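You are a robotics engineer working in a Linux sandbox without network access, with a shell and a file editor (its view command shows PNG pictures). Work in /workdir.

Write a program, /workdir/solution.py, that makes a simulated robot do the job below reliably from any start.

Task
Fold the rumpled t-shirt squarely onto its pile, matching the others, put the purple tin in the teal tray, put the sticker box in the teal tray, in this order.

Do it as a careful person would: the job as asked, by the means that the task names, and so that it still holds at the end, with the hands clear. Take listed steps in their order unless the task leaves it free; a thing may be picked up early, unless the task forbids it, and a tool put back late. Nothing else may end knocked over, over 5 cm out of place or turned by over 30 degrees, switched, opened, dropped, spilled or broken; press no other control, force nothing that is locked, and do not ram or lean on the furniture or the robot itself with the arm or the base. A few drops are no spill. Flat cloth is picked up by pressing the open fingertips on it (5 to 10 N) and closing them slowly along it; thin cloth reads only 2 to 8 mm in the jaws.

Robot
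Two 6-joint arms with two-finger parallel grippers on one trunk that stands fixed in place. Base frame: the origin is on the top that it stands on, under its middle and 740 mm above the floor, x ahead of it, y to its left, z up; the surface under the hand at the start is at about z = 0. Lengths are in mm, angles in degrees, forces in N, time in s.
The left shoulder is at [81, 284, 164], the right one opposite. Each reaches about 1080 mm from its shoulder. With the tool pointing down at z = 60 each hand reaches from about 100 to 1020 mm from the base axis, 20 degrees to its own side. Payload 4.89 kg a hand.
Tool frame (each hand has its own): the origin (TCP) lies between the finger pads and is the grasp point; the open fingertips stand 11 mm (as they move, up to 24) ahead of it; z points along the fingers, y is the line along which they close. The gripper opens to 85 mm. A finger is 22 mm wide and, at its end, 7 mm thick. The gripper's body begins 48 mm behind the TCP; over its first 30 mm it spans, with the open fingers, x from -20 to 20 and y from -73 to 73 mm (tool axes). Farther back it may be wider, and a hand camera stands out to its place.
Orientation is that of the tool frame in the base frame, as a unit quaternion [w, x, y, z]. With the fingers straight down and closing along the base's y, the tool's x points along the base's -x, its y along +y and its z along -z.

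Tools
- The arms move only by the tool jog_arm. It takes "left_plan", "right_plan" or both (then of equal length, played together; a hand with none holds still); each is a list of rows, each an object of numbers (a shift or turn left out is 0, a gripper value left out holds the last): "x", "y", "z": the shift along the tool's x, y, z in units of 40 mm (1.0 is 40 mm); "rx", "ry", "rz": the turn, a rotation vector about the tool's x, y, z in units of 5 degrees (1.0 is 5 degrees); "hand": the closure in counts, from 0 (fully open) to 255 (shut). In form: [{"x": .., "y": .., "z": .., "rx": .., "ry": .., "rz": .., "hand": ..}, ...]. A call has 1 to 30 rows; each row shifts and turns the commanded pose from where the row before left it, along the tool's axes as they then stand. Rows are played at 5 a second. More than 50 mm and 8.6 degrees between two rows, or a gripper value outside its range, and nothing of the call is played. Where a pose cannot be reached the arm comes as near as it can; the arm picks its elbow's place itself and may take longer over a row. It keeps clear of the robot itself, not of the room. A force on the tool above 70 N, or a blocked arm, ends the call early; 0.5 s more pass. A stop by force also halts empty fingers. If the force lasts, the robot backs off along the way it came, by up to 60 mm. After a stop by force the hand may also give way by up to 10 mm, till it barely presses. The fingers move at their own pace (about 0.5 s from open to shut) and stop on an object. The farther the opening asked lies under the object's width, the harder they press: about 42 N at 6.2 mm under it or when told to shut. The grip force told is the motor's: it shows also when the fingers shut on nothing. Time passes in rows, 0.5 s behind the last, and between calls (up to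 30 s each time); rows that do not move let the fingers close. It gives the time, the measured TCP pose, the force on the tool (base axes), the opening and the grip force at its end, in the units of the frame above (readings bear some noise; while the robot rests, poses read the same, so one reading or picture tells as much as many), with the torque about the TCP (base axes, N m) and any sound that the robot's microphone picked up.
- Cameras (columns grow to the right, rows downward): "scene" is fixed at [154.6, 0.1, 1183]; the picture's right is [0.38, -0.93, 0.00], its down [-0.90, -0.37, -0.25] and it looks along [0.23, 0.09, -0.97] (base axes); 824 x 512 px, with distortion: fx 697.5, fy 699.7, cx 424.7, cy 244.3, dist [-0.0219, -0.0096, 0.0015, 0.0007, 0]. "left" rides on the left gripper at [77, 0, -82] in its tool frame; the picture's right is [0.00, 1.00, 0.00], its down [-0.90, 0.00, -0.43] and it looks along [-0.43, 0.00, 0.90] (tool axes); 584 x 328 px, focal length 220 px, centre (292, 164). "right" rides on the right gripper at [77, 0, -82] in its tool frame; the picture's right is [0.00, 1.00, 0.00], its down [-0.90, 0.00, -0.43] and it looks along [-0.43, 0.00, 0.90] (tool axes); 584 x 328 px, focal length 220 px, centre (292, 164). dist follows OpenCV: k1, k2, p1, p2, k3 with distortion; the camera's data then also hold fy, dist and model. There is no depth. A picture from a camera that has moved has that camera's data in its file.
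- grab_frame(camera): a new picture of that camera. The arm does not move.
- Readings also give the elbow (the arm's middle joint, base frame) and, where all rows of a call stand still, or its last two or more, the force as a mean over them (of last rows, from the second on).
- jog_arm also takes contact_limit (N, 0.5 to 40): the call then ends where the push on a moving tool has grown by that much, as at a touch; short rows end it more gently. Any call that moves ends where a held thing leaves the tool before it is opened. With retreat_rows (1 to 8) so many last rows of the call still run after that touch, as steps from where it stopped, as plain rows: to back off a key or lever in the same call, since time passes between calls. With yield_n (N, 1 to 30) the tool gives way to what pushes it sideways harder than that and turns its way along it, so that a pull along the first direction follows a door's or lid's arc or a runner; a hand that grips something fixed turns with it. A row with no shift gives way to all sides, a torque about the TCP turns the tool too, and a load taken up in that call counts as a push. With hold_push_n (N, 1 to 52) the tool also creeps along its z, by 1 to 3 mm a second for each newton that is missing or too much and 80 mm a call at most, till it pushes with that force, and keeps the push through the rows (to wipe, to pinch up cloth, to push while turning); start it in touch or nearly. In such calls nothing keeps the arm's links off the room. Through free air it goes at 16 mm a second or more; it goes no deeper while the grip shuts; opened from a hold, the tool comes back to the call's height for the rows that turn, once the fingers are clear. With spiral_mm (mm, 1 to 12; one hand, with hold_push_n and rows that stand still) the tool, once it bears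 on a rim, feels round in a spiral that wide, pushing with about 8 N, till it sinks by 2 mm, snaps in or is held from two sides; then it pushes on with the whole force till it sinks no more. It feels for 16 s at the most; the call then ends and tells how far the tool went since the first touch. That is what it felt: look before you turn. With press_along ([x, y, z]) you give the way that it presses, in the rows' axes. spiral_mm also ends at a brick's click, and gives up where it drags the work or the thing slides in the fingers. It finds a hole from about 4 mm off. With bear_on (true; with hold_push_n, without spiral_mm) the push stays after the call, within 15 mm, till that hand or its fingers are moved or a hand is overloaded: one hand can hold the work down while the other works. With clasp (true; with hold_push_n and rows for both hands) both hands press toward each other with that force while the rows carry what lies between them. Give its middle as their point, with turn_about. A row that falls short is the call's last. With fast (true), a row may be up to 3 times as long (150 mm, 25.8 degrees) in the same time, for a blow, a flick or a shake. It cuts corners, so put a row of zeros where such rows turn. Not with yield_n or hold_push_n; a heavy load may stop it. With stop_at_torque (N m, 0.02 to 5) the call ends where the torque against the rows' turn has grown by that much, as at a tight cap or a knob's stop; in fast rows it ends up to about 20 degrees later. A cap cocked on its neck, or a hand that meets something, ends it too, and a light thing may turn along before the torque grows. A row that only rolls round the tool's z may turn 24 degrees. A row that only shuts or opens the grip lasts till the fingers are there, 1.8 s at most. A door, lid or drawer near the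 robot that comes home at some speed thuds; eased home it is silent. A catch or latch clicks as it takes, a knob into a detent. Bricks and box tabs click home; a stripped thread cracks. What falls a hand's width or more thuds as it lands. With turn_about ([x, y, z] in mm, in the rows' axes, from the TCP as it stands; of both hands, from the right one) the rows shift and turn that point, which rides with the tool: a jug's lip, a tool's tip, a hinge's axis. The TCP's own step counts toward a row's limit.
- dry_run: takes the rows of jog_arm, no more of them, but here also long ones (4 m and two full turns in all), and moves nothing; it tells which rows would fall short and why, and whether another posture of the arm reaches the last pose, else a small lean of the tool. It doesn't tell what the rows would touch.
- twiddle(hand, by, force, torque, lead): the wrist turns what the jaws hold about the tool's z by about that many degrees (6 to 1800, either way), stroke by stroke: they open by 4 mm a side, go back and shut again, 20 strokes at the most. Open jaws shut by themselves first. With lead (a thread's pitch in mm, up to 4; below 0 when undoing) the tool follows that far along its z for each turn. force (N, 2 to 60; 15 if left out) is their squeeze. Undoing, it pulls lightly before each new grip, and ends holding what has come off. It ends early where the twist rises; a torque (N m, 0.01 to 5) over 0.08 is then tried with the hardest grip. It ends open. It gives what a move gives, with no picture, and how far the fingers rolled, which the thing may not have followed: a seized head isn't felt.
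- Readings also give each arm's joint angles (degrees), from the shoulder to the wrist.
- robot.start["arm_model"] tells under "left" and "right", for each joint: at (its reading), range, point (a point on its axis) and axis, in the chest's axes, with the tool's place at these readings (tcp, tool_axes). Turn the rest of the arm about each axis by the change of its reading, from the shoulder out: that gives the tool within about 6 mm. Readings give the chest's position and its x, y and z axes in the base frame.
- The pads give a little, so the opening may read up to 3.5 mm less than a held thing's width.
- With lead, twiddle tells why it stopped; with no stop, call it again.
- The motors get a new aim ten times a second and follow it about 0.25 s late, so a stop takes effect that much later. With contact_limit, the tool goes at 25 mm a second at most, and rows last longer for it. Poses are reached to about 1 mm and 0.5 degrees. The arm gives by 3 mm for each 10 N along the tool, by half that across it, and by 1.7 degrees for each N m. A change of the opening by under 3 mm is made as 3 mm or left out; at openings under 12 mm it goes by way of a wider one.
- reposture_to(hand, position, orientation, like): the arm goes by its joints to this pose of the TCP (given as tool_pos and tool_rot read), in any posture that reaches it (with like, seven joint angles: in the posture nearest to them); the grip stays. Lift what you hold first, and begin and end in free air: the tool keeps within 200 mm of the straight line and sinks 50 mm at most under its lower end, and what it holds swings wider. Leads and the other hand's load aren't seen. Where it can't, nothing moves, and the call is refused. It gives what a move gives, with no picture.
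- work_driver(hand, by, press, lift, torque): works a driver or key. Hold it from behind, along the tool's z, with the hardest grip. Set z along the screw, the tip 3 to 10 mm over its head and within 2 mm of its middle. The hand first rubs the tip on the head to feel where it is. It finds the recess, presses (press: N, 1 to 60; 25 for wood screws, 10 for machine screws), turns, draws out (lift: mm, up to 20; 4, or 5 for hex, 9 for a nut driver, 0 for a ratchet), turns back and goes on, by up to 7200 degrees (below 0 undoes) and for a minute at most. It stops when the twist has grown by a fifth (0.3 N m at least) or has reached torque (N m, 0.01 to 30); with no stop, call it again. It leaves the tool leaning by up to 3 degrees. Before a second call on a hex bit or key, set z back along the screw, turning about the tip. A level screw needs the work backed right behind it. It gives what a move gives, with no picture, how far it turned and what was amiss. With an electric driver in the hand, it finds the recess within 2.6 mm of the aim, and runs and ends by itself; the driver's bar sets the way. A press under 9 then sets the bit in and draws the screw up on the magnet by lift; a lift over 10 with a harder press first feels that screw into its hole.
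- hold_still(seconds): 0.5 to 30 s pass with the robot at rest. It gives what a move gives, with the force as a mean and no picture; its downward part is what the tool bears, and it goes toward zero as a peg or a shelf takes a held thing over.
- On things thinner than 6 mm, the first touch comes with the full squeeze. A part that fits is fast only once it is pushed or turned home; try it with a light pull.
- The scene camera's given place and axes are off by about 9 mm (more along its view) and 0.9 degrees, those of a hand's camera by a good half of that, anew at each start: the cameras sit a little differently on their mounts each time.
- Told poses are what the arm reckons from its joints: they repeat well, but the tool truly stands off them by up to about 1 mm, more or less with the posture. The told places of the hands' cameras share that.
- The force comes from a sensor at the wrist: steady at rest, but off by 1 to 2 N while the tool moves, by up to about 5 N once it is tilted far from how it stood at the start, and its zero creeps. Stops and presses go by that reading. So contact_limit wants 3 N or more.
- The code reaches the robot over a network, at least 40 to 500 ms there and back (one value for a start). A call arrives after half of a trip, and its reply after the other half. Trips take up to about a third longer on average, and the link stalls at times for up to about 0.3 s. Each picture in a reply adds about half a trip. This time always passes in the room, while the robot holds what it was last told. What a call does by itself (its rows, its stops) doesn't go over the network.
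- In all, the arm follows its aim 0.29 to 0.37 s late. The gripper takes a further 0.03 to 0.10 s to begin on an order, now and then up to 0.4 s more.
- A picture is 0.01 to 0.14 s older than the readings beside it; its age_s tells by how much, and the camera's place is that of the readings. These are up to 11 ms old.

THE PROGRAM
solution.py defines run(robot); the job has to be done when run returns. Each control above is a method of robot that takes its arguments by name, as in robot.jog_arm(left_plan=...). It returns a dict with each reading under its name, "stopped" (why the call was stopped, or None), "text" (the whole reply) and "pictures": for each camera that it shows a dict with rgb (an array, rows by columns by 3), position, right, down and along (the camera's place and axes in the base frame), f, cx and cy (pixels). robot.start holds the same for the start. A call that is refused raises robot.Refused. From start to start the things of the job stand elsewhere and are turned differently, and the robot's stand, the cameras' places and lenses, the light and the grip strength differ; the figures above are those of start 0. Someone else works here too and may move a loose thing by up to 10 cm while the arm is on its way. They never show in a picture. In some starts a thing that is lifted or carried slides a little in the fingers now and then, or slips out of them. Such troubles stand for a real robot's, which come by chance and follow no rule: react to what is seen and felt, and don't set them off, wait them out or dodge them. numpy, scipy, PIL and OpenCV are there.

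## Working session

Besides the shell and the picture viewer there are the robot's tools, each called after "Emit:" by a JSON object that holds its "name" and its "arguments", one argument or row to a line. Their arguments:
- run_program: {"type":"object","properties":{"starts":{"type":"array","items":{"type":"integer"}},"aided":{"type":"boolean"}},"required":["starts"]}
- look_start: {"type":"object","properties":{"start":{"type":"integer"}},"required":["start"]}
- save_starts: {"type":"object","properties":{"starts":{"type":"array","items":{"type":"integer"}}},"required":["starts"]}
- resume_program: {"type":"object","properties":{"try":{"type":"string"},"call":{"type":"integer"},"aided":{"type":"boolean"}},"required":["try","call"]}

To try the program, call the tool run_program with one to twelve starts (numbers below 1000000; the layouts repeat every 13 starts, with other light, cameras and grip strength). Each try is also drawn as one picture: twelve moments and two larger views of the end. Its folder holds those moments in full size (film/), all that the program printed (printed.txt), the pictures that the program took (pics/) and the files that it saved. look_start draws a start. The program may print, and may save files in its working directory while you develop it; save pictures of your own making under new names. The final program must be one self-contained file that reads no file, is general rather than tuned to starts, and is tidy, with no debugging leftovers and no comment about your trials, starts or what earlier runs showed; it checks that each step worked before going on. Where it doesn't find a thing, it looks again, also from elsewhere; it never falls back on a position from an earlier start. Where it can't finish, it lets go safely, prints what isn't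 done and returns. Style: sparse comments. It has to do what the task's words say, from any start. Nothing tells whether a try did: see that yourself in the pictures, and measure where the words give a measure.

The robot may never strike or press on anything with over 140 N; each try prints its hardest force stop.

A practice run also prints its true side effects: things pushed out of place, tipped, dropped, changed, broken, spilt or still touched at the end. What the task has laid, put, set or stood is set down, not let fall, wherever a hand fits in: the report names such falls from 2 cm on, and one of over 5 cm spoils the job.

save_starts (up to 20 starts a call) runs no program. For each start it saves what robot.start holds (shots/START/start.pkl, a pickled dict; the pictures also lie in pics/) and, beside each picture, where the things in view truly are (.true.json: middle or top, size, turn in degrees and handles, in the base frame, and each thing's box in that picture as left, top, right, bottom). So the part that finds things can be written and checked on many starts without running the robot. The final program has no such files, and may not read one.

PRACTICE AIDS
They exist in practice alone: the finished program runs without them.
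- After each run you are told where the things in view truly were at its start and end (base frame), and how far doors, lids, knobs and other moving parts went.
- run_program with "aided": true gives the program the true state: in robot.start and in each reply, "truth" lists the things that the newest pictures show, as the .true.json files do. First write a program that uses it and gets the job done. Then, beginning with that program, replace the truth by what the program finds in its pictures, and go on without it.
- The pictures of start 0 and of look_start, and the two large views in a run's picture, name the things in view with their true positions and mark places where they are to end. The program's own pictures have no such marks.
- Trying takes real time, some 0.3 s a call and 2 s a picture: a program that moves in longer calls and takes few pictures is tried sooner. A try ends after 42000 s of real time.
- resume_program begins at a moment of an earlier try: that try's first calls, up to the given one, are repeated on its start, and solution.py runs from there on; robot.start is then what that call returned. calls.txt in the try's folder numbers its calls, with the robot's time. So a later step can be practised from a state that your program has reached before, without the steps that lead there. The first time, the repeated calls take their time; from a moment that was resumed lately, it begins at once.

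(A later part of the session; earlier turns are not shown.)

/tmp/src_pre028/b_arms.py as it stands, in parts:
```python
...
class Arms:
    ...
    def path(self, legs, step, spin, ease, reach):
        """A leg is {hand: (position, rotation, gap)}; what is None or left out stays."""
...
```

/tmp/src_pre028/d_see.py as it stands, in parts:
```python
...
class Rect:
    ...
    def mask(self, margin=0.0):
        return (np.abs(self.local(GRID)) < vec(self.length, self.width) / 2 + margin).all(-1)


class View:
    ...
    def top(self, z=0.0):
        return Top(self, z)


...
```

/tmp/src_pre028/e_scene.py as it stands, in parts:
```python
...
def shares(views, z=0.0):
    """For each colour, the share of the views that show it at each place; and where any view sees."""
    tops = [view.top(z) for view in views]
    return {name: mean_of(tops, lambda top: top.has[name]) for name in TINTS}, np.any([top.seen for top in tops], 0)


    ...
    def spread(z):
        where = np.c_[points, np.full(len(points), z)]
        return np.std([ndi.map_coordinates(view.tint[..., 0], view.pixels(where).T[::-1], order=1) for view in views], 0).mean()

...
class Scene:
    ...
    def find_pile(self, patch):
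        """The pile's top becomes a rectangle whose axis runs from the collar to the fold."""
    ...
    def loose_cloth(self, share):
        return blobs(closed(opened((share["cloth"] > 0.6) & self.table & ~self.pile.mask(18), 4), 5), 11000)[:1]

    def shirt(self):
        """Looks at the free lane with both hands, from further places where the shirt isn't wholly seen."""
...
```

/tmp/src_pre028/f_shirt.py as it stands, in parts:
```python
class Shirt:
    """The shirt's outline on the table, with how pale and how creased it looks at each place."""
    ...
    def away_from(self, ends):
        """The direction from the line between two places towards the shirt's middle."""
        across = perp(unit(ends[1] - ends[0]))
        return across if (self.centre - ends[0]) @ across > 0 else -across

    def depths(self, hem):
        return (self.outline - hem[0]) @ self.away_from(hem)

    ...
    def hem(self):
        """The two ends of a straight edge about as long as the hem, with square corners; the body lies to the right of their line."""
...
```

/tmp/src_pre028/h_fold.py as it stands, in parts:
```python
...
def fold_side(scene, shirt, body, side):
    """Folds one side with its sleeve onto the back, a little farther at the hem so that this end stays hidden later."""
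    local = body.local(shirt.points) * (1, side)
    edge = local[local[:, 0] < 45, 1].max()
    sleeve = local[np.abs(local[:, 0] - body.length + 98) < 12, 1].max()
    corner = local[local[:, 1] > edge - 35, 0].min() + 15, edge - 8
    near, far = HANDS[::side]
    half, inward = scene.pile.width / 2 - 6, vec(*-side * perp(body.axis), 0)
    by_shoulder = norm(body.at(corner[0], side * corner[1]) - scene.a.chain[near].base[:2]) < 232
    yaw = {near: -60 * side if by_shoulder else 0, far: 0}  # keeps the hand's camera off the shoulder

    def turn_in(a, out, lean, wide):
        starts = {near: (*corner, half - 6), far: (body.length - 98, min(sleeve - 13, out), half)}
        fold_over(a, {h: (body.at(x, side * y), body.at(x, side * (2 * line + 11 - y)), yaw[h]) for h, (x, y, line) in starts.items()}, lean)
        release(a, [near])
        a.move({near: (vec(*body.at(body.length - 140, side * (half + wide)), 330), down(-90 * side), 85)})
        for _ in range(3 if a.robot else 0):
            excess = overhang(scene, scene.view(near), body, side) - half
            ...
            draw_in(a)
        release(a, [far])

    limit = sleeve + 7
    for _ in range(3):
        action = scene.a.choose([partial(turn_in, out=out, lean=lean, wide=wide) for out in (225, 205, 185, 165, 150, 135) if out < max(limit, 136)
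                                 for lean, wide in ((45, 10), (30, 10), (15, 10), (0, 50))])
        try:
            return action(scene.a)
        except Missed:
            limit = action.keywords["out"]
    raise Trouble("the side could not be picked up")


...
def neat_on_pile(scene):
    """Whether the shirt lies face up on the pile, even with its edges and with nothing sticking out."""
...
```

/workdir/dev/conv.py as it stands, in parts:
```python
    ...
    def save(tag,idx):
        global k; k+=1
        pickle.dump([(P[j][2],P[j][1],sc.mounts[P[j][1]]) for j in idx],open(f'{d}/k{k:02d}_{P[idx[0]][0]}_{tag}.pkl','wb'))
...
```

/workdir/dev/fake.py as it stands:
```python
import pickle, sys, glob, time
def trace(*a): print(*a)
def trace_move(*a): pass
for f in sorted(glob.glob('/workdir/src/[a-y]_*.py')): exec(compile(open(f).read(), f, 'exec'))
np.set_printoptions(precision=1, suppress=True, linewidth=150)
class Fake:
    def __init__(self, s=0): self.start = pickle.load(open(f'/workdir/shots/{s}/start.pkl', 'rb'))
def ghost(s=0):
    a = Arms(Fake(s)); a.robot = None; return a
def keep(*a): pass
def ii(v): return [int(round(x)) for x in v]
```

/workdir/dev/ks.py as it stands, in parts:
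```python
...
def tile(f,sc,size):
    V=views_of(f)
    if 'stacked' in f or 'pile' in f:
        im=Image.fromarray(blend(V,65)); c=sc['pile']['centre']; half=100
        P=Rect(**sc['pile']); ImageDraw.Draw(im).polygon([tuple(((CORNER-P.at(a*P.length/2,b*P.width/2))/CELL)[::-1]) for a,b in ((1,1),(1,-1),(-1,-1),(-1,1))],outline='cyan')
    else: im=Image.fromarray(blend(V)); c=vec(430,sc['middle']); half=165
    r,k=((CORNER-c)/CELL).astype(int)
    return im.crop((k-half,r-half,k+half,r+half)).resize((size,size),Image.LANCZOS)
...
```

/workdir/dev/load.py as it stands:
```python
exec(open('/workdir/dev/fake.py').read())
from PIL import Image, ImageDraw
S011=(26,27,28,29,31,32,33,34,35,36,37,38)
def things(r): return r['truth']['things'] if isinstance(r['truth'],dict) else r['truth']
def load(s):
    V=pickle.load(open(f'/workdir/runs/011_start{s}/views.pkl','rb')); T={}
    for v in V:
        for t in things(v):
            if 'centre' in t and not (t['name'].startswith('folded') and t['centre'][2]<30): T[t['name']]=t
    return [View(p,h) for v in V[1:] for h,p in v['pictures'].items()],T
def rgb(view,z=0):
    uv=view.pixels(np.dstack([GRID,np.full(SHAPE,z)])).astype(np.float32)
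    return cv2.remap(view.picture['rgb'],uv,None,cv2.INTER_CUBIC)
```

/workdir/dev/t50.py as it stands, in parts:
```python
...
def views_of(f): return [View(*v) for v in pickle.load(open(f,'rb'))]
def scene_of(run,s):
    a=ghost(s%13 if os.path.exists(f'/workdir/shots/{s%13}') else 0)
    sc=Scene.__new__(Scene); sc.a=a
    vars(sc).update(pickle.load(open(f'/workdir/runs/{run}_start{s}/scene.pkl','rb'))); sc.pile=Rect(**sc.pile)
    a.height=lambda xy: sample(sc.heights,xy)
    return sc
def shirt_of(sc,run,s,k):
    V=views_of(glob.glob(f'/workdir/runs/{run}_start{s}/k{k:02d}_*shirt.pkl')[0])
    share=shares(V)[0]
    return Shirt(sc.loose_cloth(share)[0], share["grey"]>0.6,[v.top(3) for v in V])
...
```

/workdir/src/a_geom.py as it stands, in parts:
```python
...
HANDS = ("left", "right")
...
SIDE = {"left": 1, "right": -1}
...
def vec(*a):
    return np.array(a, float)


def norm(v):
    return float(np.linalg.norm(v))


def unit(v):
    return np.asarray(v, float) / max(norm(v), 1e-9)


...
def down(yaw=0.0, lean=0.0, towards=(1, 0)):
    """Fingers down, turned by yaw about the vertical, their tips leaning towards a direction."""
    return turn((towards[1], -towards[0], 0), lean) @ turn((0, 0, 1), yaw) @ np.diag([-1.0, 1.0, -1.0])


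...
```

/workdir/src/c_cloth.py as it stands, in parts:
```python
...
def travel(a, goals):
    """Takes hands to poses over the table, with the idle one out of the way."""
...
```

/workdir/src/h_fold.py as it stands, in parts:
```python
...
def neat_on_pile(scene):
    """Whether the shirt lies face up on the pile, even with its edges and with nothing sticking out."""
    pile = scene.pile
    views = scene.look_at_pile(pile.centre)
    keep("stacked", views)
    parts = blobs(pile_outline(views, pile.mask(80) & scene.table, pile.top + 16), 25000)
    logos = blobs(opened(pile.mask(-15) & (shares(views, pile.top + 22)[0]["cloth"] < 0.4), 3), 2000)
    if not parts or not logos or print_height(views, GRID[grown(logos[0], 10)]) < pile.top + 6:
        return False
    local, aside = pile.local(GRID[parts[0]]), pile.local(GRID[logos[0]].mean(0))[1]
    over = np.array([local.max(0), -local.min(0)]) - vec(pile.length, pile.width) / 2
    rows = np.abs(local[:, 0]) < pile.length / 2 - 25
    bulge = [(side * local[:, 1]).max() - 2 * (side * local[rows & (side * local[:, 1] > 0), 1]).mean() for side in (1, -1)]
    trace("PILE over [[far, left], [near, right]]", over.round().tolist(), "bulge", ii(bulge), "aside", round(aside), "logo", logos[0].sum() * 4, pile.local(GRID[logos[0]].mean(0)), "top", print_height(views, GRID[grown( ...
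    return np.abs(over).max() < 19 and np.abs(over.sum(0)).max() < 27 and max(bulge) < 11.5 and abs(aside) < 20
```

```bash
cd /workdir && sed -n '185,208p;687,692p' runs/023_start136/log.txt | cut -c1-420; sed -n '42,70p' runs/025_start137/log.txt | cut -c1-260; python3 - <<'E'
exec(open('/workdir/dev/fake.py').read())
a=ghost(6); print(a.chain['right'].range, a.joints)
E
cat dev/t46.py; cat dev/e16.py
```

```text
RECT [428, -190] 1.4 444 289 0.795 [[-200.0, 136.0, -97.0], [-138.0, 140.0, -92.0], [-76.0, 143.0, -93.0], [-14.0, 143.0, -93.0], [48.0, 144.0, -131.0], [110.0, 138.0, -144.0], [172.0, 143.0, -75.0]]
VETO right hand would fall short: row 7 (row 7: the arm would meet the robot's body; short by 3.0 mm and 0.0 degrees; another posture of the arm reaches the last pose) [[[458, -12, 417], [433, -276, 417]], [[475, -64, 372], [398, -277, 372]], [[500, -142, 303], [347, -278, 303]], [[525, -220, 235], [295, -279, 235]], [[541, -271, 190], [261, -279, 190]], [[556, -316, 126], [231, -280, 126]], [[556, -316, 103], [231, 
VETO right hand would fall short: row 7 (row 7: the arm would meet the robot's body; short by 3.0 mm and 0.0 degrees; another posture of the arm reaches the last pose) [[[458, -12, 417], [433, -276, 417]], [[475, -64, 372], [398, -277, 372]], [[500, -142, 303], [347, -278, 303]], [[525, -220, 235], [295, -279, 235]], [[541, -271, 190], [261, -279, 190]], [[556, -316, 126], [231, -280, 126]], [[556, -316, 103], [231, 
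VETO right hand would fall short: row 7 (row 7: the arm would meet the robot's body; short by 3.0 mm and 0.0 degrees; another posture of the arm reaches the last pose) [[[458, -12, 417], [433, -276, 417]], [[475, -64, 372], [398, -277, 372]], [[500, -142, 303], [347, -278, 303]], [[525, -220, 235], [295, -279, 235]], [[541, -271, 190], [261, -279, 190]], [[556, -316, 126], [231, -280, 126]], [[556, -316, 103], [231, 
VETO right hand would fall short: row 7, 8, 9 (row 7: the arm would meet the robot's body; short by 3.0 mm and 0.0 degrees; another posture of the arm reaches the last pose) [[[458, -12, 417], [433, -276, 417]], [[475, -64, 372], [398, -277, 372]], [[500, -142, 303], [347, -278, 303]], [[516, -194, 258], [312, -278, 258]], [[541, -271, 190], [261, -279, 190]], [[556, -316, 126], [231, -280, 126]], [[556, -316, 103], 
VETO right hand would fall short: row 7, 8 (row 7: the arm would meet the robot's body; short by 3.0 mm and 0.0 degrees; another posture of the arm reaches the last pose) [[[458, -12, 417], [433, -276, 417]], [[475, -64, 372], [398, -277, 372]], [[500, -141, 303], [347, -278, 303]], [[525, -219, 235], [295, -279, 235]], [[541, -270, 190], [261, -279, 190]], [[556, -315, 126], [231, -280, 126]], [[556, -315, 103], [23
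VETO right hand would fall short: row 7, 8 (row 7: the arm would meet the robot's body; short by 3.0 mm and 0.0 degrees; another posture of the arm reaches the last pose) [[[458, -12, 417], [433, -276, 417]], [[475, -64, 372], [398, -277, 372]], [[500, -141, 303], [347, -278, 303]], [[525, -219, 235], [295, -279, 235]], [[541, -270, 190], [261, -279, 190]], [[556, -315, 126], [231, -280, 126]], [[556, -315, 103], [23
VETO right hand would fall short: row 7, 8 (row 7: the arm would meet the robot's body; short by 3.0 mm and 0.0 degrees; another posture of the arm reaches the last pose) [[[458, -12, 417], [433, -276, 417]], [[475, -64, 372], [398, -277, 372]], [[500, -141, 303], [347, -278, 303]], [[525, -219, 235], [295, -279, 235]], [[541, -270, 190], [261, -279, 190]], [[556, -315, 126], [231, -280, 126]], [[556, -315, 103], [23
VETO right hand would fall short: row 7, 8, 9 (row 7: the arm would meet the robot's body; short by 3.0 mm and 0.0 degrees; another posture of the arm reaches the last pose) [[[458, -12, 417], [433, -276, 417]], [[475, -64, 372], [398, -277, 372]], [[500, -141, 303], [347, -278, 303]], [[516, -193, 258], [312, -278, 258]], [[541, -270, 190], [261, -279, 190]], [[556, -315, 126], [231, -280, 126]], [[556, -315, 103], 
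VETO right hand would fall short: row 7, 8 (row 7: the arm would meet the robot's body; short by 3.0 mm and 0.0 degrees; another posture of the arm reaches the last pose) [[[458, -10, 417], [433, -276, 417]], [[475, -58, 372], [399, -277, 372]], [[499, -131, 305], [348, -278, 305]], [[524, -203, 237], [296, -279, 237]], [[540, -251, 192], [262, -279, 192]], [[556, -296, 126], [231, -280, 126]], [[556, -296, 103], [23
VETO right hand would fall short: row 7, 8 (row 7: the arm would meet the robot's body; short by 3.0 mm and 0.0 degrees; another posture of the arm reaches the last pose) [[[458, -10, 417], [433, -276, 417]], [[475, -58, 372], [399, -277, 372]], [[499, -131, 305], [348, -278, 305]], [[524, -203, 237], [296, -279, 237]], [[540, -251, 192], [262, -279, 192]], [[556, -296, 126], [231, -280, 126]], [[556, -296, 103], [23
VETO right hand would fall short: row 7, 8 (row 7: the arm would meet the robot's body; short by 3.0 mm and 0.0 degrees; another posture of the arm reaches the last pose) [[[458, -10, 417], [433, -276, 417]], [[475, -58, 372], [399, -277, 372]], [[499, -131, 305], [348, -278, 305]], [[524, -203, 237], [296, -279, 237]], [[540, -251, 192], [262, -279, 192]], [[556, -296, 126], [231, -280, 126]], [[556, -296, 103], [23
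VETO right hand would fall short: row 7, 8, 9 (row 7: the arm would meet the robot's body; short by 3.0 mm and 0.0 degrees; another posture of the arm reaches the last pose) [[[458, -10, 417], [433, -276, 417]], [[475, -58, 372], [399, -277, 372]], [[499, -131, 305], [348, -278, 305]], [[516, -179, 260], [314, -278, 260]], [[540, -251, 192], [262, -279, 192]], [[556, -296, 126], [231, -280, 126]], [[556, -296, 103], 
VETO right hand would fall short: row 7 (row 7: the arm would meet the robot's body; short by 3.0 mm and 0.0 degrees; another posture of the arm reaches the last pose) [[[458, -9, 418], [433, -276, 418]], [[474, -54, 373], [399, -277, 373]], [[499, -123, 306], [348, -278, 306]], [[523, -191, 239], [298, -279, 239]], [[539, -237, 194], [264, -279, 194]], [[555, -281, 126], [231, -280, 126]], [[555, -281, 103], [231, -
VETO right hand would fall short: row 7, 8, 9 (row 7: the arm would meet the robot's body; short by 3.0 mm and 0.0 degrees; another posture of the arm reaches the last pose) [[[458, -9, 418], [433, -276, 418]], [[474, -54, 373], [399, -277, 373]], [[499, -123, 306], [348, -278, 306]], [[515, -168, 261], [315, -278, 261]], [[539, -237, 194], [264, -279, 194]], [[555, -281, 126], [231, -280, 126]], [[555, -281, 103], [
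VETO right hand would fall short: row 7, 8, 9 (row 7: the arm would meet the robot's body; short by 3.0 mm and 0.0 degrees; another posture of the arm reaches the last pose) [[[458, -9, 418], [433, -276, 418]], [[474, -54, 373], [399, -277, 373]], [[499, -123, 306], [348, -278, 306]], [[515, -168, 261], [315, -278, 261]], [[539, -237, 194], [264, -279, 194]], [[555, -281, 126], [231, -280, 126]], [[555, -281, 103], [
VETO right hand would fall short: row 7, 8, 9 (row 7: the arm would meet the robot's body; short by 3.0 mm and 0.0 degrees; another posture of the arm reaches the last pose) [[[458, -9, 418], [433, -276, 418]], [[474, -54, 373], [399, -277, 373]], [[499, -123, 306], [348, -278, 306]], [[515, -168, 261], [315, -278, 261]], [[539, -237, 194], [264, -279, 194]], [[555, -281, 150], [231, -280, 150]], [[555, -281, 103], [
VETO right hand would fall short: row 7 (row 7: the arm would meet the robot's body; short by 44.0 mm and 5.0 degrees; another posture of the arm reaches the last pose) [[[459, -9, 416], [432, -276, 416]], [[476, -56, 367], [395, -277, 367]], [[502, -126, 295], [340, -278, 295]], [[520, -173, 247], [304, -279, 247]], [[546, -243, 174], [249, -279, 174]], [[555, -266, 103], [231, -280, 103]], [[555, -266, 53], [231, -
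VETO right hand would fall short: row 7 (row 7: the arm would meet the robot's body; short by 3.0 mm and 0.0 degrees; another posture of the arm reaches the last pose) [[[459, -9, 416], [432, -276, 416]], [[476, -56, 367], [395, -277, 367]], [[502, -126, 295], [340, -278, 295]], [[520, -173, 247], [304, -279, 247]], [[546, -243, 174], [249, -279, 174]], [[555, -266, 126], [231, -280, 126]], [[555, -266, 103], [231, -
VETO right hand would fall short: row 7 (row 7: the arm would meet the robot's body; short by 3.0 mm and 0.0 degrees; another posture of the arm reaches the last pose) [[[459, -9, 416], [432, -276, 416]], [[476, -56, 367], [395, -277, 367]], [[502, -126, 295], [340, -278, 295]], [[520, -173, 247], [304, -279, 247]], [[546, -243, 174], [249, -279, 174]], [[555, -266, 126], [231, -280, 126]], [[555, -266, 103], [231, -
cannot too near the other arm at [ 553. -179.   78.]
TROUBLE no way to reach it
    #188 t=323.2 w=19624 n=2  | l [449, 14, 438] e=[-1, 0, -2] F=[0.1, 0.4, 0.0] g=85.3/0.0 | r [448, -276, 437] e=[-2, 0, -3] F=[0.2, -0.1, 0.0] g=85.3/0.1  
KEEP 11 shirt call 190 t 323.2 None
RECT [434, -178] -0.8 444 279 0.826 [[-200.0, 136.0, -98.0], [-138.0, 137.0, -103.0], [-76.0, 136.0, -102.0], [-14.0, 137.0, -101.0], [48.0, 137.0, -106.0], [110.0, 135.0, -135.0], [172.0, 135.0, -103.0]]
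    #586 t=1078.3 w=27775 n=15  | l [555, -306, 99] e=[0, -1, -4] F=[0.5, -0.1, -0.7] g=25.8/0.1 | r [228, -265, 98] e=[-2, 1, -4] F=[0.7, -0.7, 0.1] g=26.5/0.1  
    #587 t=1079.3 w=27776 n=2  | l [555, -306, 71] e=[0, -1, 18] F=[1.4, -0.4, 0.3] g=25.8/0.0 | r [228, -265, 74] e=[-1, 0, 21] F=[0.6, -1.1, 0.3] g=26.5/0.0  ["right hand out of reach, approached as far as the arm can: row 1 (row 1: the arm would meet the robot's body; short by 3.0 mm and 0.0 degrees)"]
TROUBLE a hand fell short
    #589 t=1080.7 w=27777 n=2  | l [555, -305, 150] e=[-1, 0, 0] F=[0.4, -0.1, -0.1] g=25.8/0.1 | r [227, -265, 150] e=[-1, 0, 0] F=[1.0, -0.3, -0.1] g=26.5/0.0  
    #591 t=1084.5 w=27781 n=14  | l [448, 12, 441] e=[-2, -2, 1] F=[0.8, -0.4, 0.1] g=84.7/0.1 | r [449, -278, 441] e=[-1, -2, 1] F=[0.4, -1.3, -0.2] g=85.3/0.0  
RECT [428, -172] 1.7 449 316 0.751 [[-203.0, 147.0, -93.0], [-140.0, 156.0, -93.0], [-77.0, 158.0, -93.0], [-14.0, 156.0, -92.0], [49.0, 154.0, -131.0], [112.0, 146.0, -158.0], [175.0, 136.0, -74.0]]
    #32 t=223.6 w=35728 n=15  | l [559, -306, 100] e=[0, 1, -3] F=[-0.3, -0.4, 0.5] g=25.9/0.2 | r [228, -258, 102] e=[-2, 2, -1] F=[0.2, -0.5, 0.3] g=26.2/0.2  
           [[226, -253, 12], [216, -96, 10], [520, -68, 26], [542, -315, 5]] [641, -95, 2] 0.71 40.0
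    #33 t=224.8 w=35731 n=2  | l [559, -306, 51] e=[0, 0, -2] F=[-0.5, 0.3, 0.5] g=25.9/0.0 | r [228, -258, 51] e=[-2, 2, -1] F=[0.1, 0.1, -0.1] g=26.2/0.1  
           [[226, -253, 12], [216, -96, 10], [520, -68, 26], [542, -315, 5]] [641, -95, 2] 0.71 40.0
    #34 t=226.4 w=35742 n=2 {'contact_limit': 12} | l [559, -306, 31] e=[0, 0, -2] F=[0.2, -0.2, 0.3] g=25.9/0.1 | r [228, -258, 31] e=[-2, 2, -2] F=[-0.4, 0.0, 0.3] g=26.2/0.0  
           [[226, -254, 11], [216, -96, 10], [520, -68, 26], [541, -317, 4]] [641, -95, 2] 0.71 40.0
    #35 t=229.6 w=35784 n=6 {'hold_push_n': 7.0} | r [228, -259, 27] e=[-2, 1, -6] F=[-0.3, -0.5, 7.2] g=2.6/34.6 | l [560, -306, 27] e=[0, 0, -6] F=[-0.3, 0.0, 6.5] g=1.9/34.8  
           [[228, -259, 14], [218, -98, 10], [519, -70, 26], [534, -308, 3]] [638, -100, 2] 0.7 40.0
    #36 t=232.3 w=35827 n=9  | l [552, -72, 28] e=[-1, 1, -3] F=[-0.9, -0.7, 1.3] g=1.9/35.2 | r [223, -126, 31] e=[0, 0, 0] F=[-1.8, -2.9, 11.7] g=2.6/35.2  
           [[224, -134, 21], [217, -97, 10], [521, -67, 19], [526, -90, 14]] [637, -102, 2] 0.47 42.0
    #37 t=234.4 w=35859 n=1  | r [223, -126, 33] e=[-1, 0, 2] F=[-1.9, -0.7, 2.9] g=22.4/0.1  
           [[220, -138, 15], [217, -96, 10], [521, -67, 18], [526, -91, 14]] [637, -102, 2] 0.47 42.0
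    #38 t=235.6 w=35881 n=2  | r [222, -104, 105] e=[-1, -1, -1] F=[-2.5, -0.4, 0.8] g=22.4/0.1  
           [[222, -138, 20], [218, -96, 10], [521, -67, 18], [526, -90, 14]] [637, -102, 2] 0.47 42.0
    #39 t=238.3 w=35920 n=9  | r [515, -206, 327] e=[0, -2, -3] F=[0.0, -0.1, -0.1] g=84.8/0.2  
           [[222, -137, 20], [218, -96, 10], [521, -67, 18], [526, -90, 14]] [637, -102, 2] 0.47 42.0
KEEP 6 edge call 40 t 238.3 
EXCESS -1 1.0 sleeve 214 out 205 lean 45
    #41 t=239.9 w=35934 n=1  | l [552, -73, 29] e=[-1, 1, -2] F=[-0.7, -0.4, 3.5] g=22.4/0.1  
           [[222, -138, 20], [218, -96, 10], [520, -67, 21], [526, -93, 22]] [637, -99, 2] 0.48 47.0
    #42 t=241.1 w=35942 n=2  | l [552, -50, 103] e=[0, 1, -3] F=[0.0, -0.1, 0.1] g=22.1/0.0  
           [[222, -138, 20], [218, -96, 10], [519, -65, 21], [523, -88, 24]] [637, -99, 2] 0.48 48.0
    #44 t=242.2 w=35943 n=1  | l [552, -50, 147] e=[0, 1, -3] F=[-0.7, -0.1, -0.1] g=22.1/0.0  
           [[222, -138, 20], [218, -96, 10], [519, -65, 21], [523, -88, 24]] [637, -99, 2] 0.48 48.0
    #46 t=246.3 w=35947 n=15  | l [450, 28, 437] e=[0, 0, -3] F=[-0.4, -0.5, -0.5] g=85.1/0.1 | r [450, -264, 437] e=[0, -2, -3] F=[0.7, 0.3, -0.5] g=84.8/0.1  
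           [[222, -138, 20], [218, -96, 10], [519, -65, 21], [523, -88, 24]] [637, -99, 2] 0.48 48.0
KEEP 7 shirt call 48 t 246.3 {'name': 'orange t-shirt', 'centre': [435.0, -103.0, 10.0], 'corners': [[205.0, -33.0, 11.0], [210.0, -169.0, 2.0], [646.0, -154.0, 2.0], [644.0, -50.0, 2.0]], 'top_z': 48.0, 'own_corners': [[222.0, -138.0, 20.0], [218.0, -96.0, 10
RECT [425, -105] 1.7 447 185 0.863 [[-202.0, 80.0, -64.0], [-139.0, 90.0, -72.0], [-77.0, 93.0, -82.0], [-14.0, 91.0, -86.0], [49.0, 87.0, -90.0], [111.0, 83.0, -92.0], [174.0, 71.0, -90.0]]
[[-167.   167. ]
 [ -92.   109. ]
 [   5.   157.5]
 [ -63.   270. ]
 [-167.   167. ]
 [-172.   172. ]] {'left': array([22.5, 14.1, 82.5, 96.6, 89.9, 22.5]), 'right': array([-22.1,  -9.2, 100.4,  91.2,  90. , -22.1])}
exec(open('/workdir/dev/t40.py').read().split("if __name__")[0])
for run,s in [('023',x) for x in range(130,142)]+[('024',12)]:
    sc=real_scene(run,s); out=[]
    for splay,pitch,dodge in [((20, 20), (45, 45), 0), ((26, 20), (60, 45), 7), ((33, 20), (75, 45), 14), ((36, 20), (80, 50), 18)]:
        act=partial(carry_to_pile,packet=Rect(vec(540,sc.middle),bearing(2.5),225,172),pile=sc.pile,splay=dict(zip(HANDS,splay)),pitch=dict(zip(HANDS,pitch)),dodge=dodge)
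        out.append(int(sc.a.can(act))+int(sc.a.can(act,10)))
    print(s,s%13,out)


def run(robot):
    a = Arms(Counted(robot))
    scene = load_scene(a, f'/workdir/runs/023_start{START}/scene.pkl')
    keep_scene(scene)
    shirt = scene.shirt()
    body = shirt.spread(shirt.hem(), 0)
    stack(scene, fold(scene, shirt, body))
    trace(neat_on_pile(scene))
```

```bash
cd /workdir && sed -n '71,160p' runs/025_start137/log.txt | grep -v "^           \[\[" | cut -c1-230 | head -60; for s in 130 131 132 133 134 135 136 138 139 140 141; do grep -A14 "^STRIP" runs/023_start$s/log.txt | grep -B1 "hold_push" | cut -c1-200; done
```

```text
STRIP -1.0 178
cannot too near the other arm at [209. -43. 150.]
cannot too near the other arm at [209. -43. 150.]
cannot too near the other arm at [209. -43. 150.]
cannot too near the other arm at [209. -43. 150.]
cannot too near the other arm at [209. -43. 150.]
cannot too near the other arm at [209. -43. 150.]
cannot too near the other arm at [209. -43. 150.]
cannot too near the other arm at [209. -43. 150.]
cannot too near the other arm at [209. -43. 150.]
cannot no way to reach it
cannot too near the other arm at [209. -43. 150.]
cannot too near the other arm at [209. -43. 150.]
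cannot too near the other arm at [209. -43. 150.]
cannot too near the other arm at [209. -43. 150.]
cannot too near the other arm at [209. -43. 150.]
cannot too near the other arm at [209. -43. 150.]
cannot too near the other arm at [209. -43. 150.]
cannot too near the other arm at [209. -43. 150.]
cannot too near the other arm at [209. -43. 150.]
cannot no way to reach it
cannot too near the other arm at [209. -43. 150.]
cannot too near the other arm at [209. -43. 150.]
cannot too near the other arm at [209. -43. 150.]
cannot too near the other arm at [209. -43. 150.]
cannot too near the other arm at [209. -43. 150.]
cannot too near the other arm at [209. -43. 150.]
cannot too near the other arm at [209. -43. 150.]
cannot too near the other arm at [209. -43. 150.]
cannot too near the other arm at [209. -43. 150.]
cannot no way to reach it
cannot too near the other arm at [209. -43. 150.]
cannot too near the other arm at [209. -43. 150.]
cannot too near the other arm at [209. -43. 150.]
cannot too near the other arm at [209. -43. 150.]
cannot too near the other arm at [209. -43. 150.]
cannot too near the other arm at [209. -43. 150.]
cannot too near the other arm at [209. -43. 150.]
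cannot too near the other arm at [209. -43. 150.]
cannot too near the other arm at [209. -43. 150.]
cannot no way to reach it
cannot too near the other arm at [209. -43. 150.]
cannot too near the other arm at [209. -43. 150.]
cannot too near the other arm at [209. -43. 150.]
cannot too near the other arm at [209. -43. 150.]
cannot too near the other arm at [209. -43. 150.]
cannot too near the other arm at [209. -43. 150.]
cannot too near the other arm at [209. -43. 150.]
cannot too near the other arm at [209. -43. 150.]
cannot too near the other arm at [209. -43. 150.]
cannot the left hand cannot reach [655. -51.  73.]
cannot too near the other arm at [209. -43. 150.]
cannot too near the other arm at [209. -43. 150.]
cannot too near the other arm at [209. -43. 150.]
cannot too near the other arm at [209. -43. 150.]
cannot too near the other arm at [209. -43. 150.]
cannot too near the other arm at [209. -43. 150.]
cannot too near the other arm at [209. -43. 150.]
cannot too near the other arm at [209. -43. 150.]
cannot too near the other arm at [209. -43. 150.]
    #297 t=516.5 w=22029 n=2 {'contact_limit': 12} | l [211, 108, 35] e=[0, 1, -1] F=[-0.7, 0.0, 0.7] g=25.9/0.1 | r [211, -33, 35] e=[0, -1, -1] F=[-0.1, 0.1, 0.5] g=25.5/0.0  
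    #298 t=523.7 w=22152 n=6 {'hold_push_n': 7.0} | l [211, 108, 28] e=[0, 0, -8] F=[-0.7, 1.3, 6.5] g=4.4/2.6 | r [211, -33, 28] e=[0, -1, -8] F=[-0.3, -0.2, 6.6] g=1.9/22.7  
    #146 t=295.4 w=19368 n=2 {'contact_limit': 12} | l [230, 112, 31] e=[0, -2, -5] F=[0.2, 0.3, -0.1] g=26.4/0.0 | r [228, -22, 34] e=[-1, 0, -2] F=[0.0, 0.2, 1.0] g=26.1/0.1  
    #147 t=302.7 w=19510 n=6 {'hold_push_n': 7.0} | l [231, 112, 27] e=[0, -2, -9] F=[1.4, 1.9, 7.8] g=2.7/16.1 | r [228, -22, 28] e=[-1, 1, -8] F=[0.3, -0.7, 7.1] g=4.8/8.3  
    #194 t=375.9 w=20356 n=2 {'contact_limit': 12} | l [209, 118, 34] e=[0, 1, -2] F=[-0.1, 1.0, 0.8] g=26.3/0.1 | r [209, -17, 33] e=[0, 0, -3] F=[0.7, 0.2, 0.9] g=26.3/0.0  
    #195 t=383.4 w=20478 n=6 {'hold_push_n': 7.0} | l [210, 118, 28] e=[1, 1, -8] F=[1.1, -0.5, 8.5] g=1.5/42.9 | r [210, -17, 27] e=[1, 0, -9] F=[1.2, -0.8, 8.1] g=1.5/42.5  
    #154 t=254.8 w=19141 n=2 {'contact_limit': 12} | l [213, 142, 33] e=[-2, -1, -3] F=[-0.3, -0.5, 0.1] g=25.9/0.0 | r [215, 13, 34] e=[0, 0, -2] F=[0.1, -0.1, 1.0] g=25.6/0.0  
    #155 t=262.3 w=19298 n=6 {'hold_push_n': 7.0} | l [214, 142, 29] e=[-1, -1, -7] F=[-0.1, -0.7, 5.8] g=1.6/20.7 | r [215, 13, 28] e=[0, 0, -8] F=[0.4, -0.4, 7.0] g=1.9/5.2  
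    #198 t=360.3 w=20005 n=2 {'contact_limit': 12} | l [623, 104, 29] e=[0, 1, -4] F=[-0.3, 0.0, -0.1] g=26.4/0.0  
    #199 t=367.5 w=20103 n=6 {'hold_push_n': 7.0} | l [623, 104, 26] e=[0, 1, -7] F=[-0.8, 1.1, 6.8] g=2.6/3.1  
--
    #366 t=679.9 w=23130 n=2 {'contact_limit': 12} | l [228, 106, 32] e=[-2, -1, -4] F=[-0.3, 0.5, 0.2] g=26.4/0.1 | r [229, -30, 34] e=[0, -1, -2] F=[-0.1, -0.4, 0.4] g=25.7/0.0  
    #367 t=687.1 w=23218 n=6 {'hold_push_n': 7.0} | l [228, 106, 28] e=[-1, -1, -8] F=[1.6, 1.0, 7.3] g=4.0/7.5 | r [231, -30, 28] e=[2, 0, -8] F=[0.2, 0.4, 7.7] g=3.6/4.3  
    #242 t=454.7 w=20993 n=2 {'contact_limit': 12} | l [210, 129, 32] e=[0, 0, -4] F=[0.4, 0.1, 0.3] g=26.4/0.0 | r [206, 0, 34] e=[-1, 0, -2] F=[-0.2, -0.9, 0.1] g=26.0/0.0  
    #243 t=466.6 w=21186 n=6 {'hold_push_n': 7.0} | l [211, 129, 28] e=[0, 0, -8] F=[0.7, 0.5, 6.8] g=4.0/2.7 | r [207, 0, 28] e=[0, 0, -8] F=[1.2, 0.2, 7.0] g=1.6/26.3  
--
    #427 t=807.7 w=24510 n=2 {'contact_limit': 12} | l [239, 132, 34] e=[-1, -1, -2] F=[0.5, 0.0, 2.1] g=26.4/0.2 | r [231, 2, 35] e=[0, 0, -1] F=[-0.8, -0.5, 0.9] g=26.0/0.0  
    #428 t=810.6 w=24543 n=6 {'hold_push_n': 7.0} | l [240, 132, 32] e=[-1, -1, -4] F=[0.9, 1.0, 6.3] g=0.8/25.8 | r [231, 2, 31] e=[0, 0, -5] F=[-0.1, 0.3, 6.1] g=2.0/25.7  
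    #407 t=730.1 w=23961 n=2 {'contact_limit': 12} | l [229, -70, 33] e=[0, 2, -3] F=[0.3, -0.1, 0.9] g=25.8/0.0 | r [227, -206, 34] e=[0, -1, -2] F=[0.1, 0.0, 0.3] g=26.5/0.1  
    #408 t=738.0 w=24090 n=6 {'hold_push_n': 7.0} | l [229, -70, 28] e=[0, 1, -8] F=[1.6, -0.3, 7.3] g=2.7/8.8 | r [228, -206, 28] e=[1, -1, -8] F=[0.4, -0.3, 8.9] g=3.1/9.6  
--
    #865 t=1617.5 w=32530 n=2 {'contact_limit': 12} | l [219, -64, 34] e=[-2, 0, -2] F=[0.7, -0.5, 1.0] g=25.8/0.0 | r [218, -201, 35] e=[-1, -1, -1] F=[0.2, -0.3, 0.3] g=26.5/0.0  
    #866 t=1629.3 w=32670 n=6 {'hold_push_n': 7.0} | l [220, -64, 28] e=[-1, 0, -8] F=[2.3, -0.6, 7.0] g=3.1/7.4 | r [219, -201, 28] e=[0, -1, -8] F=[1.9, -0.5, 7.1] g=2.7/25.6  
    #346 t=678.4 w=23472 n=2 {'contact_limit': 12} | l [210, 107, 34] e=[-1, -1, -2] F=[-0.4, -1.0, -0.9] g=26.4/0.0 | r [209, -20, 33] e=[0, -2, -3] F=[0.2, 0.4, 0.4] g=26.4/0.1  
    #347 t=686.1 w=23588 n=6 {'hold_push_n': 7.0} | l [211, 107, 28] e=[0, -1, -8] F=[1.1, -0.9, 6.8] g=3.6/3.1 | r [210, -19, 28] e=[1, -1, -8] F=[1.2, 0.6, 6.9] g=3.2/4.4  
    #273 t=554.6 w=22044 n=2 {'contact_limit': 12} | l [222, 206, 36] e=[-1, 0, 0] F=[0.1, -0.4, 0.3] g=25.6/0.0 | r [224, 73, 34] e=[-1, -1, -2] F=[1.0, 0.3, 0.9] g=26.4/0.1  
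    #274 t=562.4 w=22189 n=6 {'hold_push_n': 7.0} | l [222, 206, 28] e=[0, 0, -8] F=[1.8, -1.3, 6.5] g=1.6/40.6 | r [225, 73, 28] e=[0, -1, -8] F=[1.7, 0.1, 7.3] g=3.2/10.5  
    #355 t=741.1 w=23506 n=2 {'contact_limit': 12} | l [225, 79, 34] e=[0, 0, -2] F=[0.2, -0.2, 0.3] g=25.9/0.1 | r [216, -62, 34] e=[-1, 0, -2] F=[-0.6, -0.1, -0.5] g=25.7/0.0  
    #356 t=748.6 w=23615 n=6 {'hold_push_n': 7.0} | l [225, 79, 28] e=[0, 0, -8] F=[-0.1, 0.7, 8.6] g=3.6/4.9 | r [216, -62, 28] e=[-1, 0, -8] F=[-0.8, 0.9, 7.5] g=1.9/22.8  
    #151 t=248.0 w=18973 n=2 {'contact_limit': 12} | l [232, 108, 32] e=[-1, 0, -4] F=[-0.2, -0.2, 1.3] g=26.5/0.1 | r [228, -24, 34] e=[-1, -1, -2] F=[0.9, -0.7, 0.6] g=26.0/0.0  
    #152 t=255.5 w=19103 n=6 {'hold_push_n': 7.0} | l [232, 108, 28] e=[0, 0, -8] F=[0.6, -0.2, 6.0] g=3.2/8.5 | r [229, -24, 28] e=[0, -1, -8] F=[1.8, -0.2, 7.3] g=5.5/5.4  
```

```bash
cd /workdir && python3 - <<'E'
import glob,re,ast,numpy as np
for d in sorted(glob.glob('runs/02[2567]_start*'))+sorted(glob.glob('runs/01[5-9]_start*'))+sorted(glob.glob('runs/020_start*')):
    try: L=open(d+'/log.txt').read().split('\n')
    except: continue
    rects=[]
    for i,l in enumerate(L):
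        if l.startswith('RECT'): rects.append(l)
        if l.startswith('KEEP') and 'stacked' in l and '{' in l:
            t=ast.literal_eval(l[l.index('{'):]); c=np.array(t['corners'])[:,:2]
            sides=[round(np.linalg.norm(c[i]-c[(i+1)%4])) for i in range(4)]
            w=[]
            for r in rects[-2:]:
                if '[[' in r:
                    e=np.array(ast.literal_eval(r[r.index('[['):])); w.append((int(np.median(e[:,1]-e[:,2])),int((e[:,1]-e[:,2]).max())))
            p=[x for x in L[i:i+3] if x.startswith('PILE')]
            print(d[5:],w,sides,t['top_z'],p[0][38:110] if p else '')
E
```

```text
022_start117 [(179, 180), (181, 183)] [203, 204, 177, 216] 88.0  [[4.0, 17.0], [7.0, 13.0]] bulge [7, 7] aside 2 logo 4708 [-5.33275211 
022_start117 [(178, 181), (180, 183)] [188, 209, 177, 221] 89.0  [[5.0, 15.0], [12.0, 9.0]] bulge [5, 8] aside 13 logo 4736 [-9.92655002
022_start118 [(182, 188), (191, 194)] [195, 168, 212, 233] 93.0  [[2.0, 11.0], [17.0, 33.0]] bulge [3, 19] aside 7 logo 4944 [-9.8027506
022_start119 [(176, 182), (181, 183)] [186, 219, 168, 219] 89.0  [[3.0, 14.0], [4.0, -1.0]] bulge [7, 2] aside 14 logo 4588 [-14.0932514
022_start120 [(180, 187), (188, 192)] [217, 169, 222, 177] 92.0  [[4.0, 10.0], [9.0, 9.0]] bulge [4, 5] aside -14 logo 4332 [-19.0276762
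022_start121 [(171, 173), (173, 176)] [169, 215, 166, 223] 93.0  [[4.0, -0.0], [6.0, 5.0]] bulge [3, 5] aside -11 logo 4184 [-13.9671088
022_start122 [(176, 188), (185, 190)] [213, 169, 209, 181] 92.0  [[9.0, 7.0], [3.0, 6.0]] bulge [5, 3] aside -1 logo 4628 [-4.80458943 -
022_start124 [(183, 188), (188, 190)] [200, 183, 201, 217] 92.0  [[1.0, 27.0], [14.0, 14.0]] bulge [9, 10] aside 5 logo 4420 [-8.5211062
022_start124 [(177, 184), (184, 186)] [194, 204, 185, 231] 90.0  [[6.0, 10.0], [21.0, 23.0]] bulge [4, 9] aside -4 logo 4000 [-12.760310
022_start125 [(166, 171), (172, 175)] [185, 210, 161, 217] 91.0  [[3.0, 8.0], [4.0, 7.0]] bulge [6, 10] aside 7 logo 4828 [-17.18533346 
022_start127 [(178, 189), (185, 191)] [164, 223, 173, 231] 97.0  [[11.0, 10.0], [15.0, 2.0]] bulge [3, 1] aside -2 logo 3916 [-9.6408514
022_start128 [(169, 174), (182, 186)] [211, 172, 217, 203] 92.0  [[6.0, 16.0], [13.0, 13.0]] bulge [4, 8] aside 10 logo 5096 [-7.0605371
025_start137 [(175, 177), (179, 181)] [199, 169, 226, 169] 92.0  [[-1.0, 2.0], [15.0, 14.0]] bulge [4, 8] aside -7 logo 4348 [-11.750186
026_start131 [(172, 173)] [195, 160, 211, 160] 96.0  [[-0.0, -2.0], [-1.0, 4.0]] bulge [6, 7] aside -1 logo 4164 [-4.8717853
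027_start131 [(172, 173)] [192, 166, 207, 175] 93.0  [[-0.0, -5.0], [-8.0, 8.0]] bulge [1, 9] aside 2 logo 4840 [-1.83418866
019_start68 [] [219, 170, 227, 177] 88.0  [[6.0, 2.0], [4.0, 20.0]] bulge [6, 10] aside -2 logo 5480 [-14.8831898
020_start79 [(180, 185), (184, 188)] [206, 174, 208, 191] 87.0  [[3.0, 4.0], [12.0, 18.0]] bulge [4, 6] aside -5 logo 5132 [-3.44602532
020_start81 [(167, 170), (169, 172)] [217, 165, 221, 162] 88.0  [[6.0, -3.0], [7.0, 11.0]] bulge [4, 9] aside -3 logo 5248 [-10.3934552
020_start83 [(170, 173), (170, 173)] [226, 148, 221, 164] 89.0  [[3.0, 4.0], [4.0, -4.0]] bulge [5, 3] aside 8 logo 5404 [-15.59082938 
020_start84 [(173, 179), (179, 186)] [197, 202, 177, 200] 88.0  [[3.0, 12.0], [13.0, 16.0]] bulge [6, 5] aside -9 logo 5308 [-4.6105911
020_start85 [(162, 166), (170, 171)] [218, 170, 205, 190] 93.0  [[0.0, 15.0], [1.0, 17.0]] bulge [12, 11] aside 11 logo 4740 [-18.61813
020_start89 [(178, 182), (185, 186)] [210, 184, 207, 174] 85.0  [[3.0, 7.0], [13.0, 13.0]] bulge [3, 4] aside -15 logo 5428 [ -3.665720
```

```bash
cd /workdir && cat > dev/t53.py <<'E'
exec(open('/workdir/dev/t50.py').read().split("if __name__")[0])
run=sys.argv[1]
for s in map(int,sys.argv[2].split(',')):
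    sc=scene_of(run,s); d=f'/workdir/runs/{run}_start{s}'
    fp,fs=sorted(glob.glob(d+'/k*pile.pkl')),sorted(glob.glob(d+'/k*stacked.pkl'))
    if not fs: continue
    sc.look_at_pile=lambda c: views_of(fp[-1]); sc.find_pile(sc.pile.mask())
    sc.look_at_pile=lambda c: views_of(fs[-1])
    print(s,round(sc.pile.width),round(sc.pile.length),end=' '); print('   ',neat_on_pile(sc))
E
python3 dev/t53.py 028 142,143,144,145,146,147,149,150,151,152,153 | sed 's/PILE over \[\[far, left\], \[near, right\]\]//'
```

```text
142 184 227  [[0.0, 4.0], [4.0, 5.0]] bulge [4, 11] aside 13 logo 5740 [-4.5 13.2] top 28.0
    True
143 184 227  [[4.0, 2.0], [-5.0, 4.0]] bulge [5, 7] aside 1 logo 4380 [0.4 1.1] top 40.0
    True
144 188 229  [[7.0, -3.0], [-3.0, 9.0]] bulge [4, 9] aside -6 logo 4436 [ 5.  -6.4] top 36.0
    True
145 185 228  [[4.0, 4.0], [3.0, 3.0]] bulge [5, 7] aside -9 logo 4808 [ 4.  -9.2] top 34.0
    True
146 185 229  [[0.0, 2.0], [3.0, 12.0]] bulge [4, 11] aside -12 logo 4360 [ -9.7 -11.9] top 38.0
    True
147 185 228  [[4.0, 11.0], [5.0, 4.0]] bulge [9, 6] aside 7 logo 4472 [2.8 6.7] top 34.0
    True
149 184 228  [[7.0, -1.0], [-2.0, 14.0]] bulge [2, 13] aside -17 logo 4048 [  0.5 -16.7] top 38.0
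    False
150 186 229  [[3.0, 3.0], [-3.0, 13.0]] bulge [5, 8] aside 8 logo 4728 [-2.6  7.8] top 36.0
    True
151 184 230  [[-1.0, 0.0], [5.0, 6.0]] bulge [4, 7] aside 3 logo 4404 [-12.7   2.7] top 42.0
    True
152 188 225  [[1.0, 6.0], [0.0, 2.0]] bulge [11, 7] aside 12 logo 4328 [-11.8  12. ] top 42.0
    True
153 184 229  [[4.0, 4.0], [-11.0, 1.0]] bulge [5, 4] aside 4 logo 4320 [1.8 3.7] top 48.0
    True
```

```bash
cd /workdir && cp -r src /tmp/src_028 && cat > dev/t54.py <<'E'
exec(open('/workdir/dev/t50.py').read().split("if __name__")[0])
def trace(*a):
    if a[0]=='cannot': WHY.append(str(a[1]))
src=open('/workdir/src/h_fold.py').read()
for tw in (170,165,160,150,-170):
  exec(src.replace('-60 * side',f'-({tw}) * side').replace('return action(scene.a)','print("   ",action.keywords,end=""); return action(scene.a)'))
  for s,k,side in ((149,9,-1),(149,29,-1),(149,38,-1),(149,46,-1),(149,57,-1),(152,6,1)):
    WHY=[]
    sc=scene_of('028',s); a=sc.a
    sh=shirt_of(sc,'028',s,k-(side<0)); body=sh.spread(sh.hem(),1); sh=shirt_of(sc,'028',s,k)
    travel(a,{h: (vec(450, min(sc.middle, 120) + SIDE[h] * 145, 440), down(-90 * SIDE[h]), 85) for h in HANDS})
    print(tw,s,k,end=' ')
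    try: fold_side(sc,sh,body,side); print(' ok', WHY[:1])
    except Trouble as e: print('FAIL',e,WHY[:1],WHY[-1:])
E
time python3 dev/t54.py
```

```text
170 149 9     {'out': 185, 'lean': 45, 'wide': 10} ok []
170 149 29     {'out': 225, 'lean': 45, 'wide': 10} ok []
170 149 38     {'out': 185, 'lean': 45, 'wide': 10} ok []
170 149 46     {'out': 165, 'lean': 45, 'wide': 10} ok []
170 149 57     {'out': 205, 'lean': 45, 'wide': 10} ok []
170 152 6     {'out': 185, 'lean': 45, 'wide': 10} ok []
165 149 9     {'out': 185, 'lean': 45, 'wide': 10} ok []
165 149 29     {'out': 225, 'lean': 45, 'wide': 10} ok []
165 149 38     {'out': 185, 'lean': 45, 'wide': 10} ok []
165 149 46     {'out': 165, 'lean': 45, 'wide': 10} ok []
165 149 57     {'out': 205, 'lean': 45, 'wide': 10} ok []
165 152 6     {'out': 185, 'lean': 45, 'wide': 10} ok []
160 149 9     {'out': 185, 'lean': 45, 'wide': 10} ok []
160 149 29     {'out': 225, 'lean': 45, 'wide': 10} ok []
160 149 38     {'out': 185, 'lean': 45, 'wide': 10} ok []
160 149 46     {'out': 165, 'lean': 45, 'wide': 10} ok []
160 149 57     {'out': 205, 'lean': 45, 'wide': 10} ok []
160 152 6     {'out': 185, 'lean': 45, 'wide': 10} ok []
150 149 9     {'out': 185, 'lean': 45, 'wide': 10} ok []
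150 149 29     {'out': 225, 'lean': 45, 'wide': 10} ok []
150 149 38     {'out': 185, 'lean': 45, 'wide': 10} ok []
150 149 46     {'out': 165, 'lean': 45, 'wide': 10} ok []
150 149 57     {'out': 205, 'lean': 45, 'wide': 10} ok []
150 152 6     {'out': 185, 'lean': 45, 'wide': 10} ok []
-170 149 9 FAIL no way to reach it ['the right hand cannot reach [ 250. -267.  170.]'] ['no way to reach it']
-170 149 29 FAIL no way to reach it ['the right hand cannot reach [ 250. -278.  189.]'] ['no way to reach it']
-170 149 38 FAIL no way to reach it ['the right hand cannot reach [ 238. -271.  170.]'] ['no way to reach it']
-170 149 46 FAIL no way to reach it ['the right hand cannot reach [ 261. -280.  191.]'] ['no way to reach it']
-170 149 57 FAIL no way to reach it ['the right hand cannot reach [ 271. -277.  190.]'] ['no way to reach it']
-170 152 6 FAIL no way to reach it ['the left hand cannot reach [267. 283. 190.]'] ['no way to reach it']
real	3m43.934s
user	3m43.602s
sys	0m2.574s
```

```bash
cd /workdir && cat > dev/t55.py <<'E'
exec(open('/workdir/dev/ks.py').read().split("if __name__")[0])
exec(open('/workdir/dev/t50.py').read().split("if __name__")[0].split('\n',1)[1])
def trace(*a): pass
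out=[]
for d in sorted(glob.glob('/workdir/runs/028_start*')+glob.glob('/workdir/runs/023_start*')):
    run,s=os.path.basename(d).split('_start'); s=int(s); sc=scene_of(run,s)
    for f in sorted(glob.glob(d+'/k*shirt.pkl')):
        V=views_of(f); share=shares(V)[0]; part=sc.loose_cloth(share)
        if not part or part[0].sum()*4<75000: continue
        sh=Shirt(part[0], share["grey"]>0.6,[v.top(3) for v in V]); hem=sh.hem()
        if not hem or sh.away_from(hem)[0]<0.9: continue
        dep=sh.depths(hem); L=dep.max(); w=np.ptp(sh.outline[dep>0.75*L]@unit(hem[1]-hem[0]))
        out.append((w,L,f,norm(hem[1]-hem[0])))
out.sort(); pickle.dump(out,open('/tmp/rolled.pkl','wb'))
print([round(o[0]) for o in out])
T=[]
for w,L,f,h in out[:45]:
    t=tile(f,pickle.load(open(os.path.dirname(f)+'/scene.pkl','rb')),200); ImageDraw.Draw(t).text((3,3),f'{f.split("start")[1][:7]} w{w:.0f} L{L:.0f} h{h:.0f}'); T.append(t)
W=Image.new('RGB',(1800,1000))
for i,t in enumerate(T): W.paste(t,(i%9*200,i//9*200))
W.save('/workdir/pics/v.png')
E
time python3 dev/t55.py
```

```text
[201, 207, 224, 226, 228, 240, 240, 242, 244, 246, 248, 248, 250, 250, 255, 260, 263, 301, 326, 341, 345, 350, 356, 359, 363, 365, 365, 367, 368, 368, 370, 370, 370, 372, 372, 372, 373, 374, 375, 375, 376, 378, 378, 378, 380, 380, 382, 382, 384, 385, 386, 393, 403, 408, 418, 420, 424, 425, 432, 433, 436, 442, 448, 451, 452, 454, 457, 460, 478]
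real	3m21.039s
user	3m22.584s
sys	0m10.234s
```

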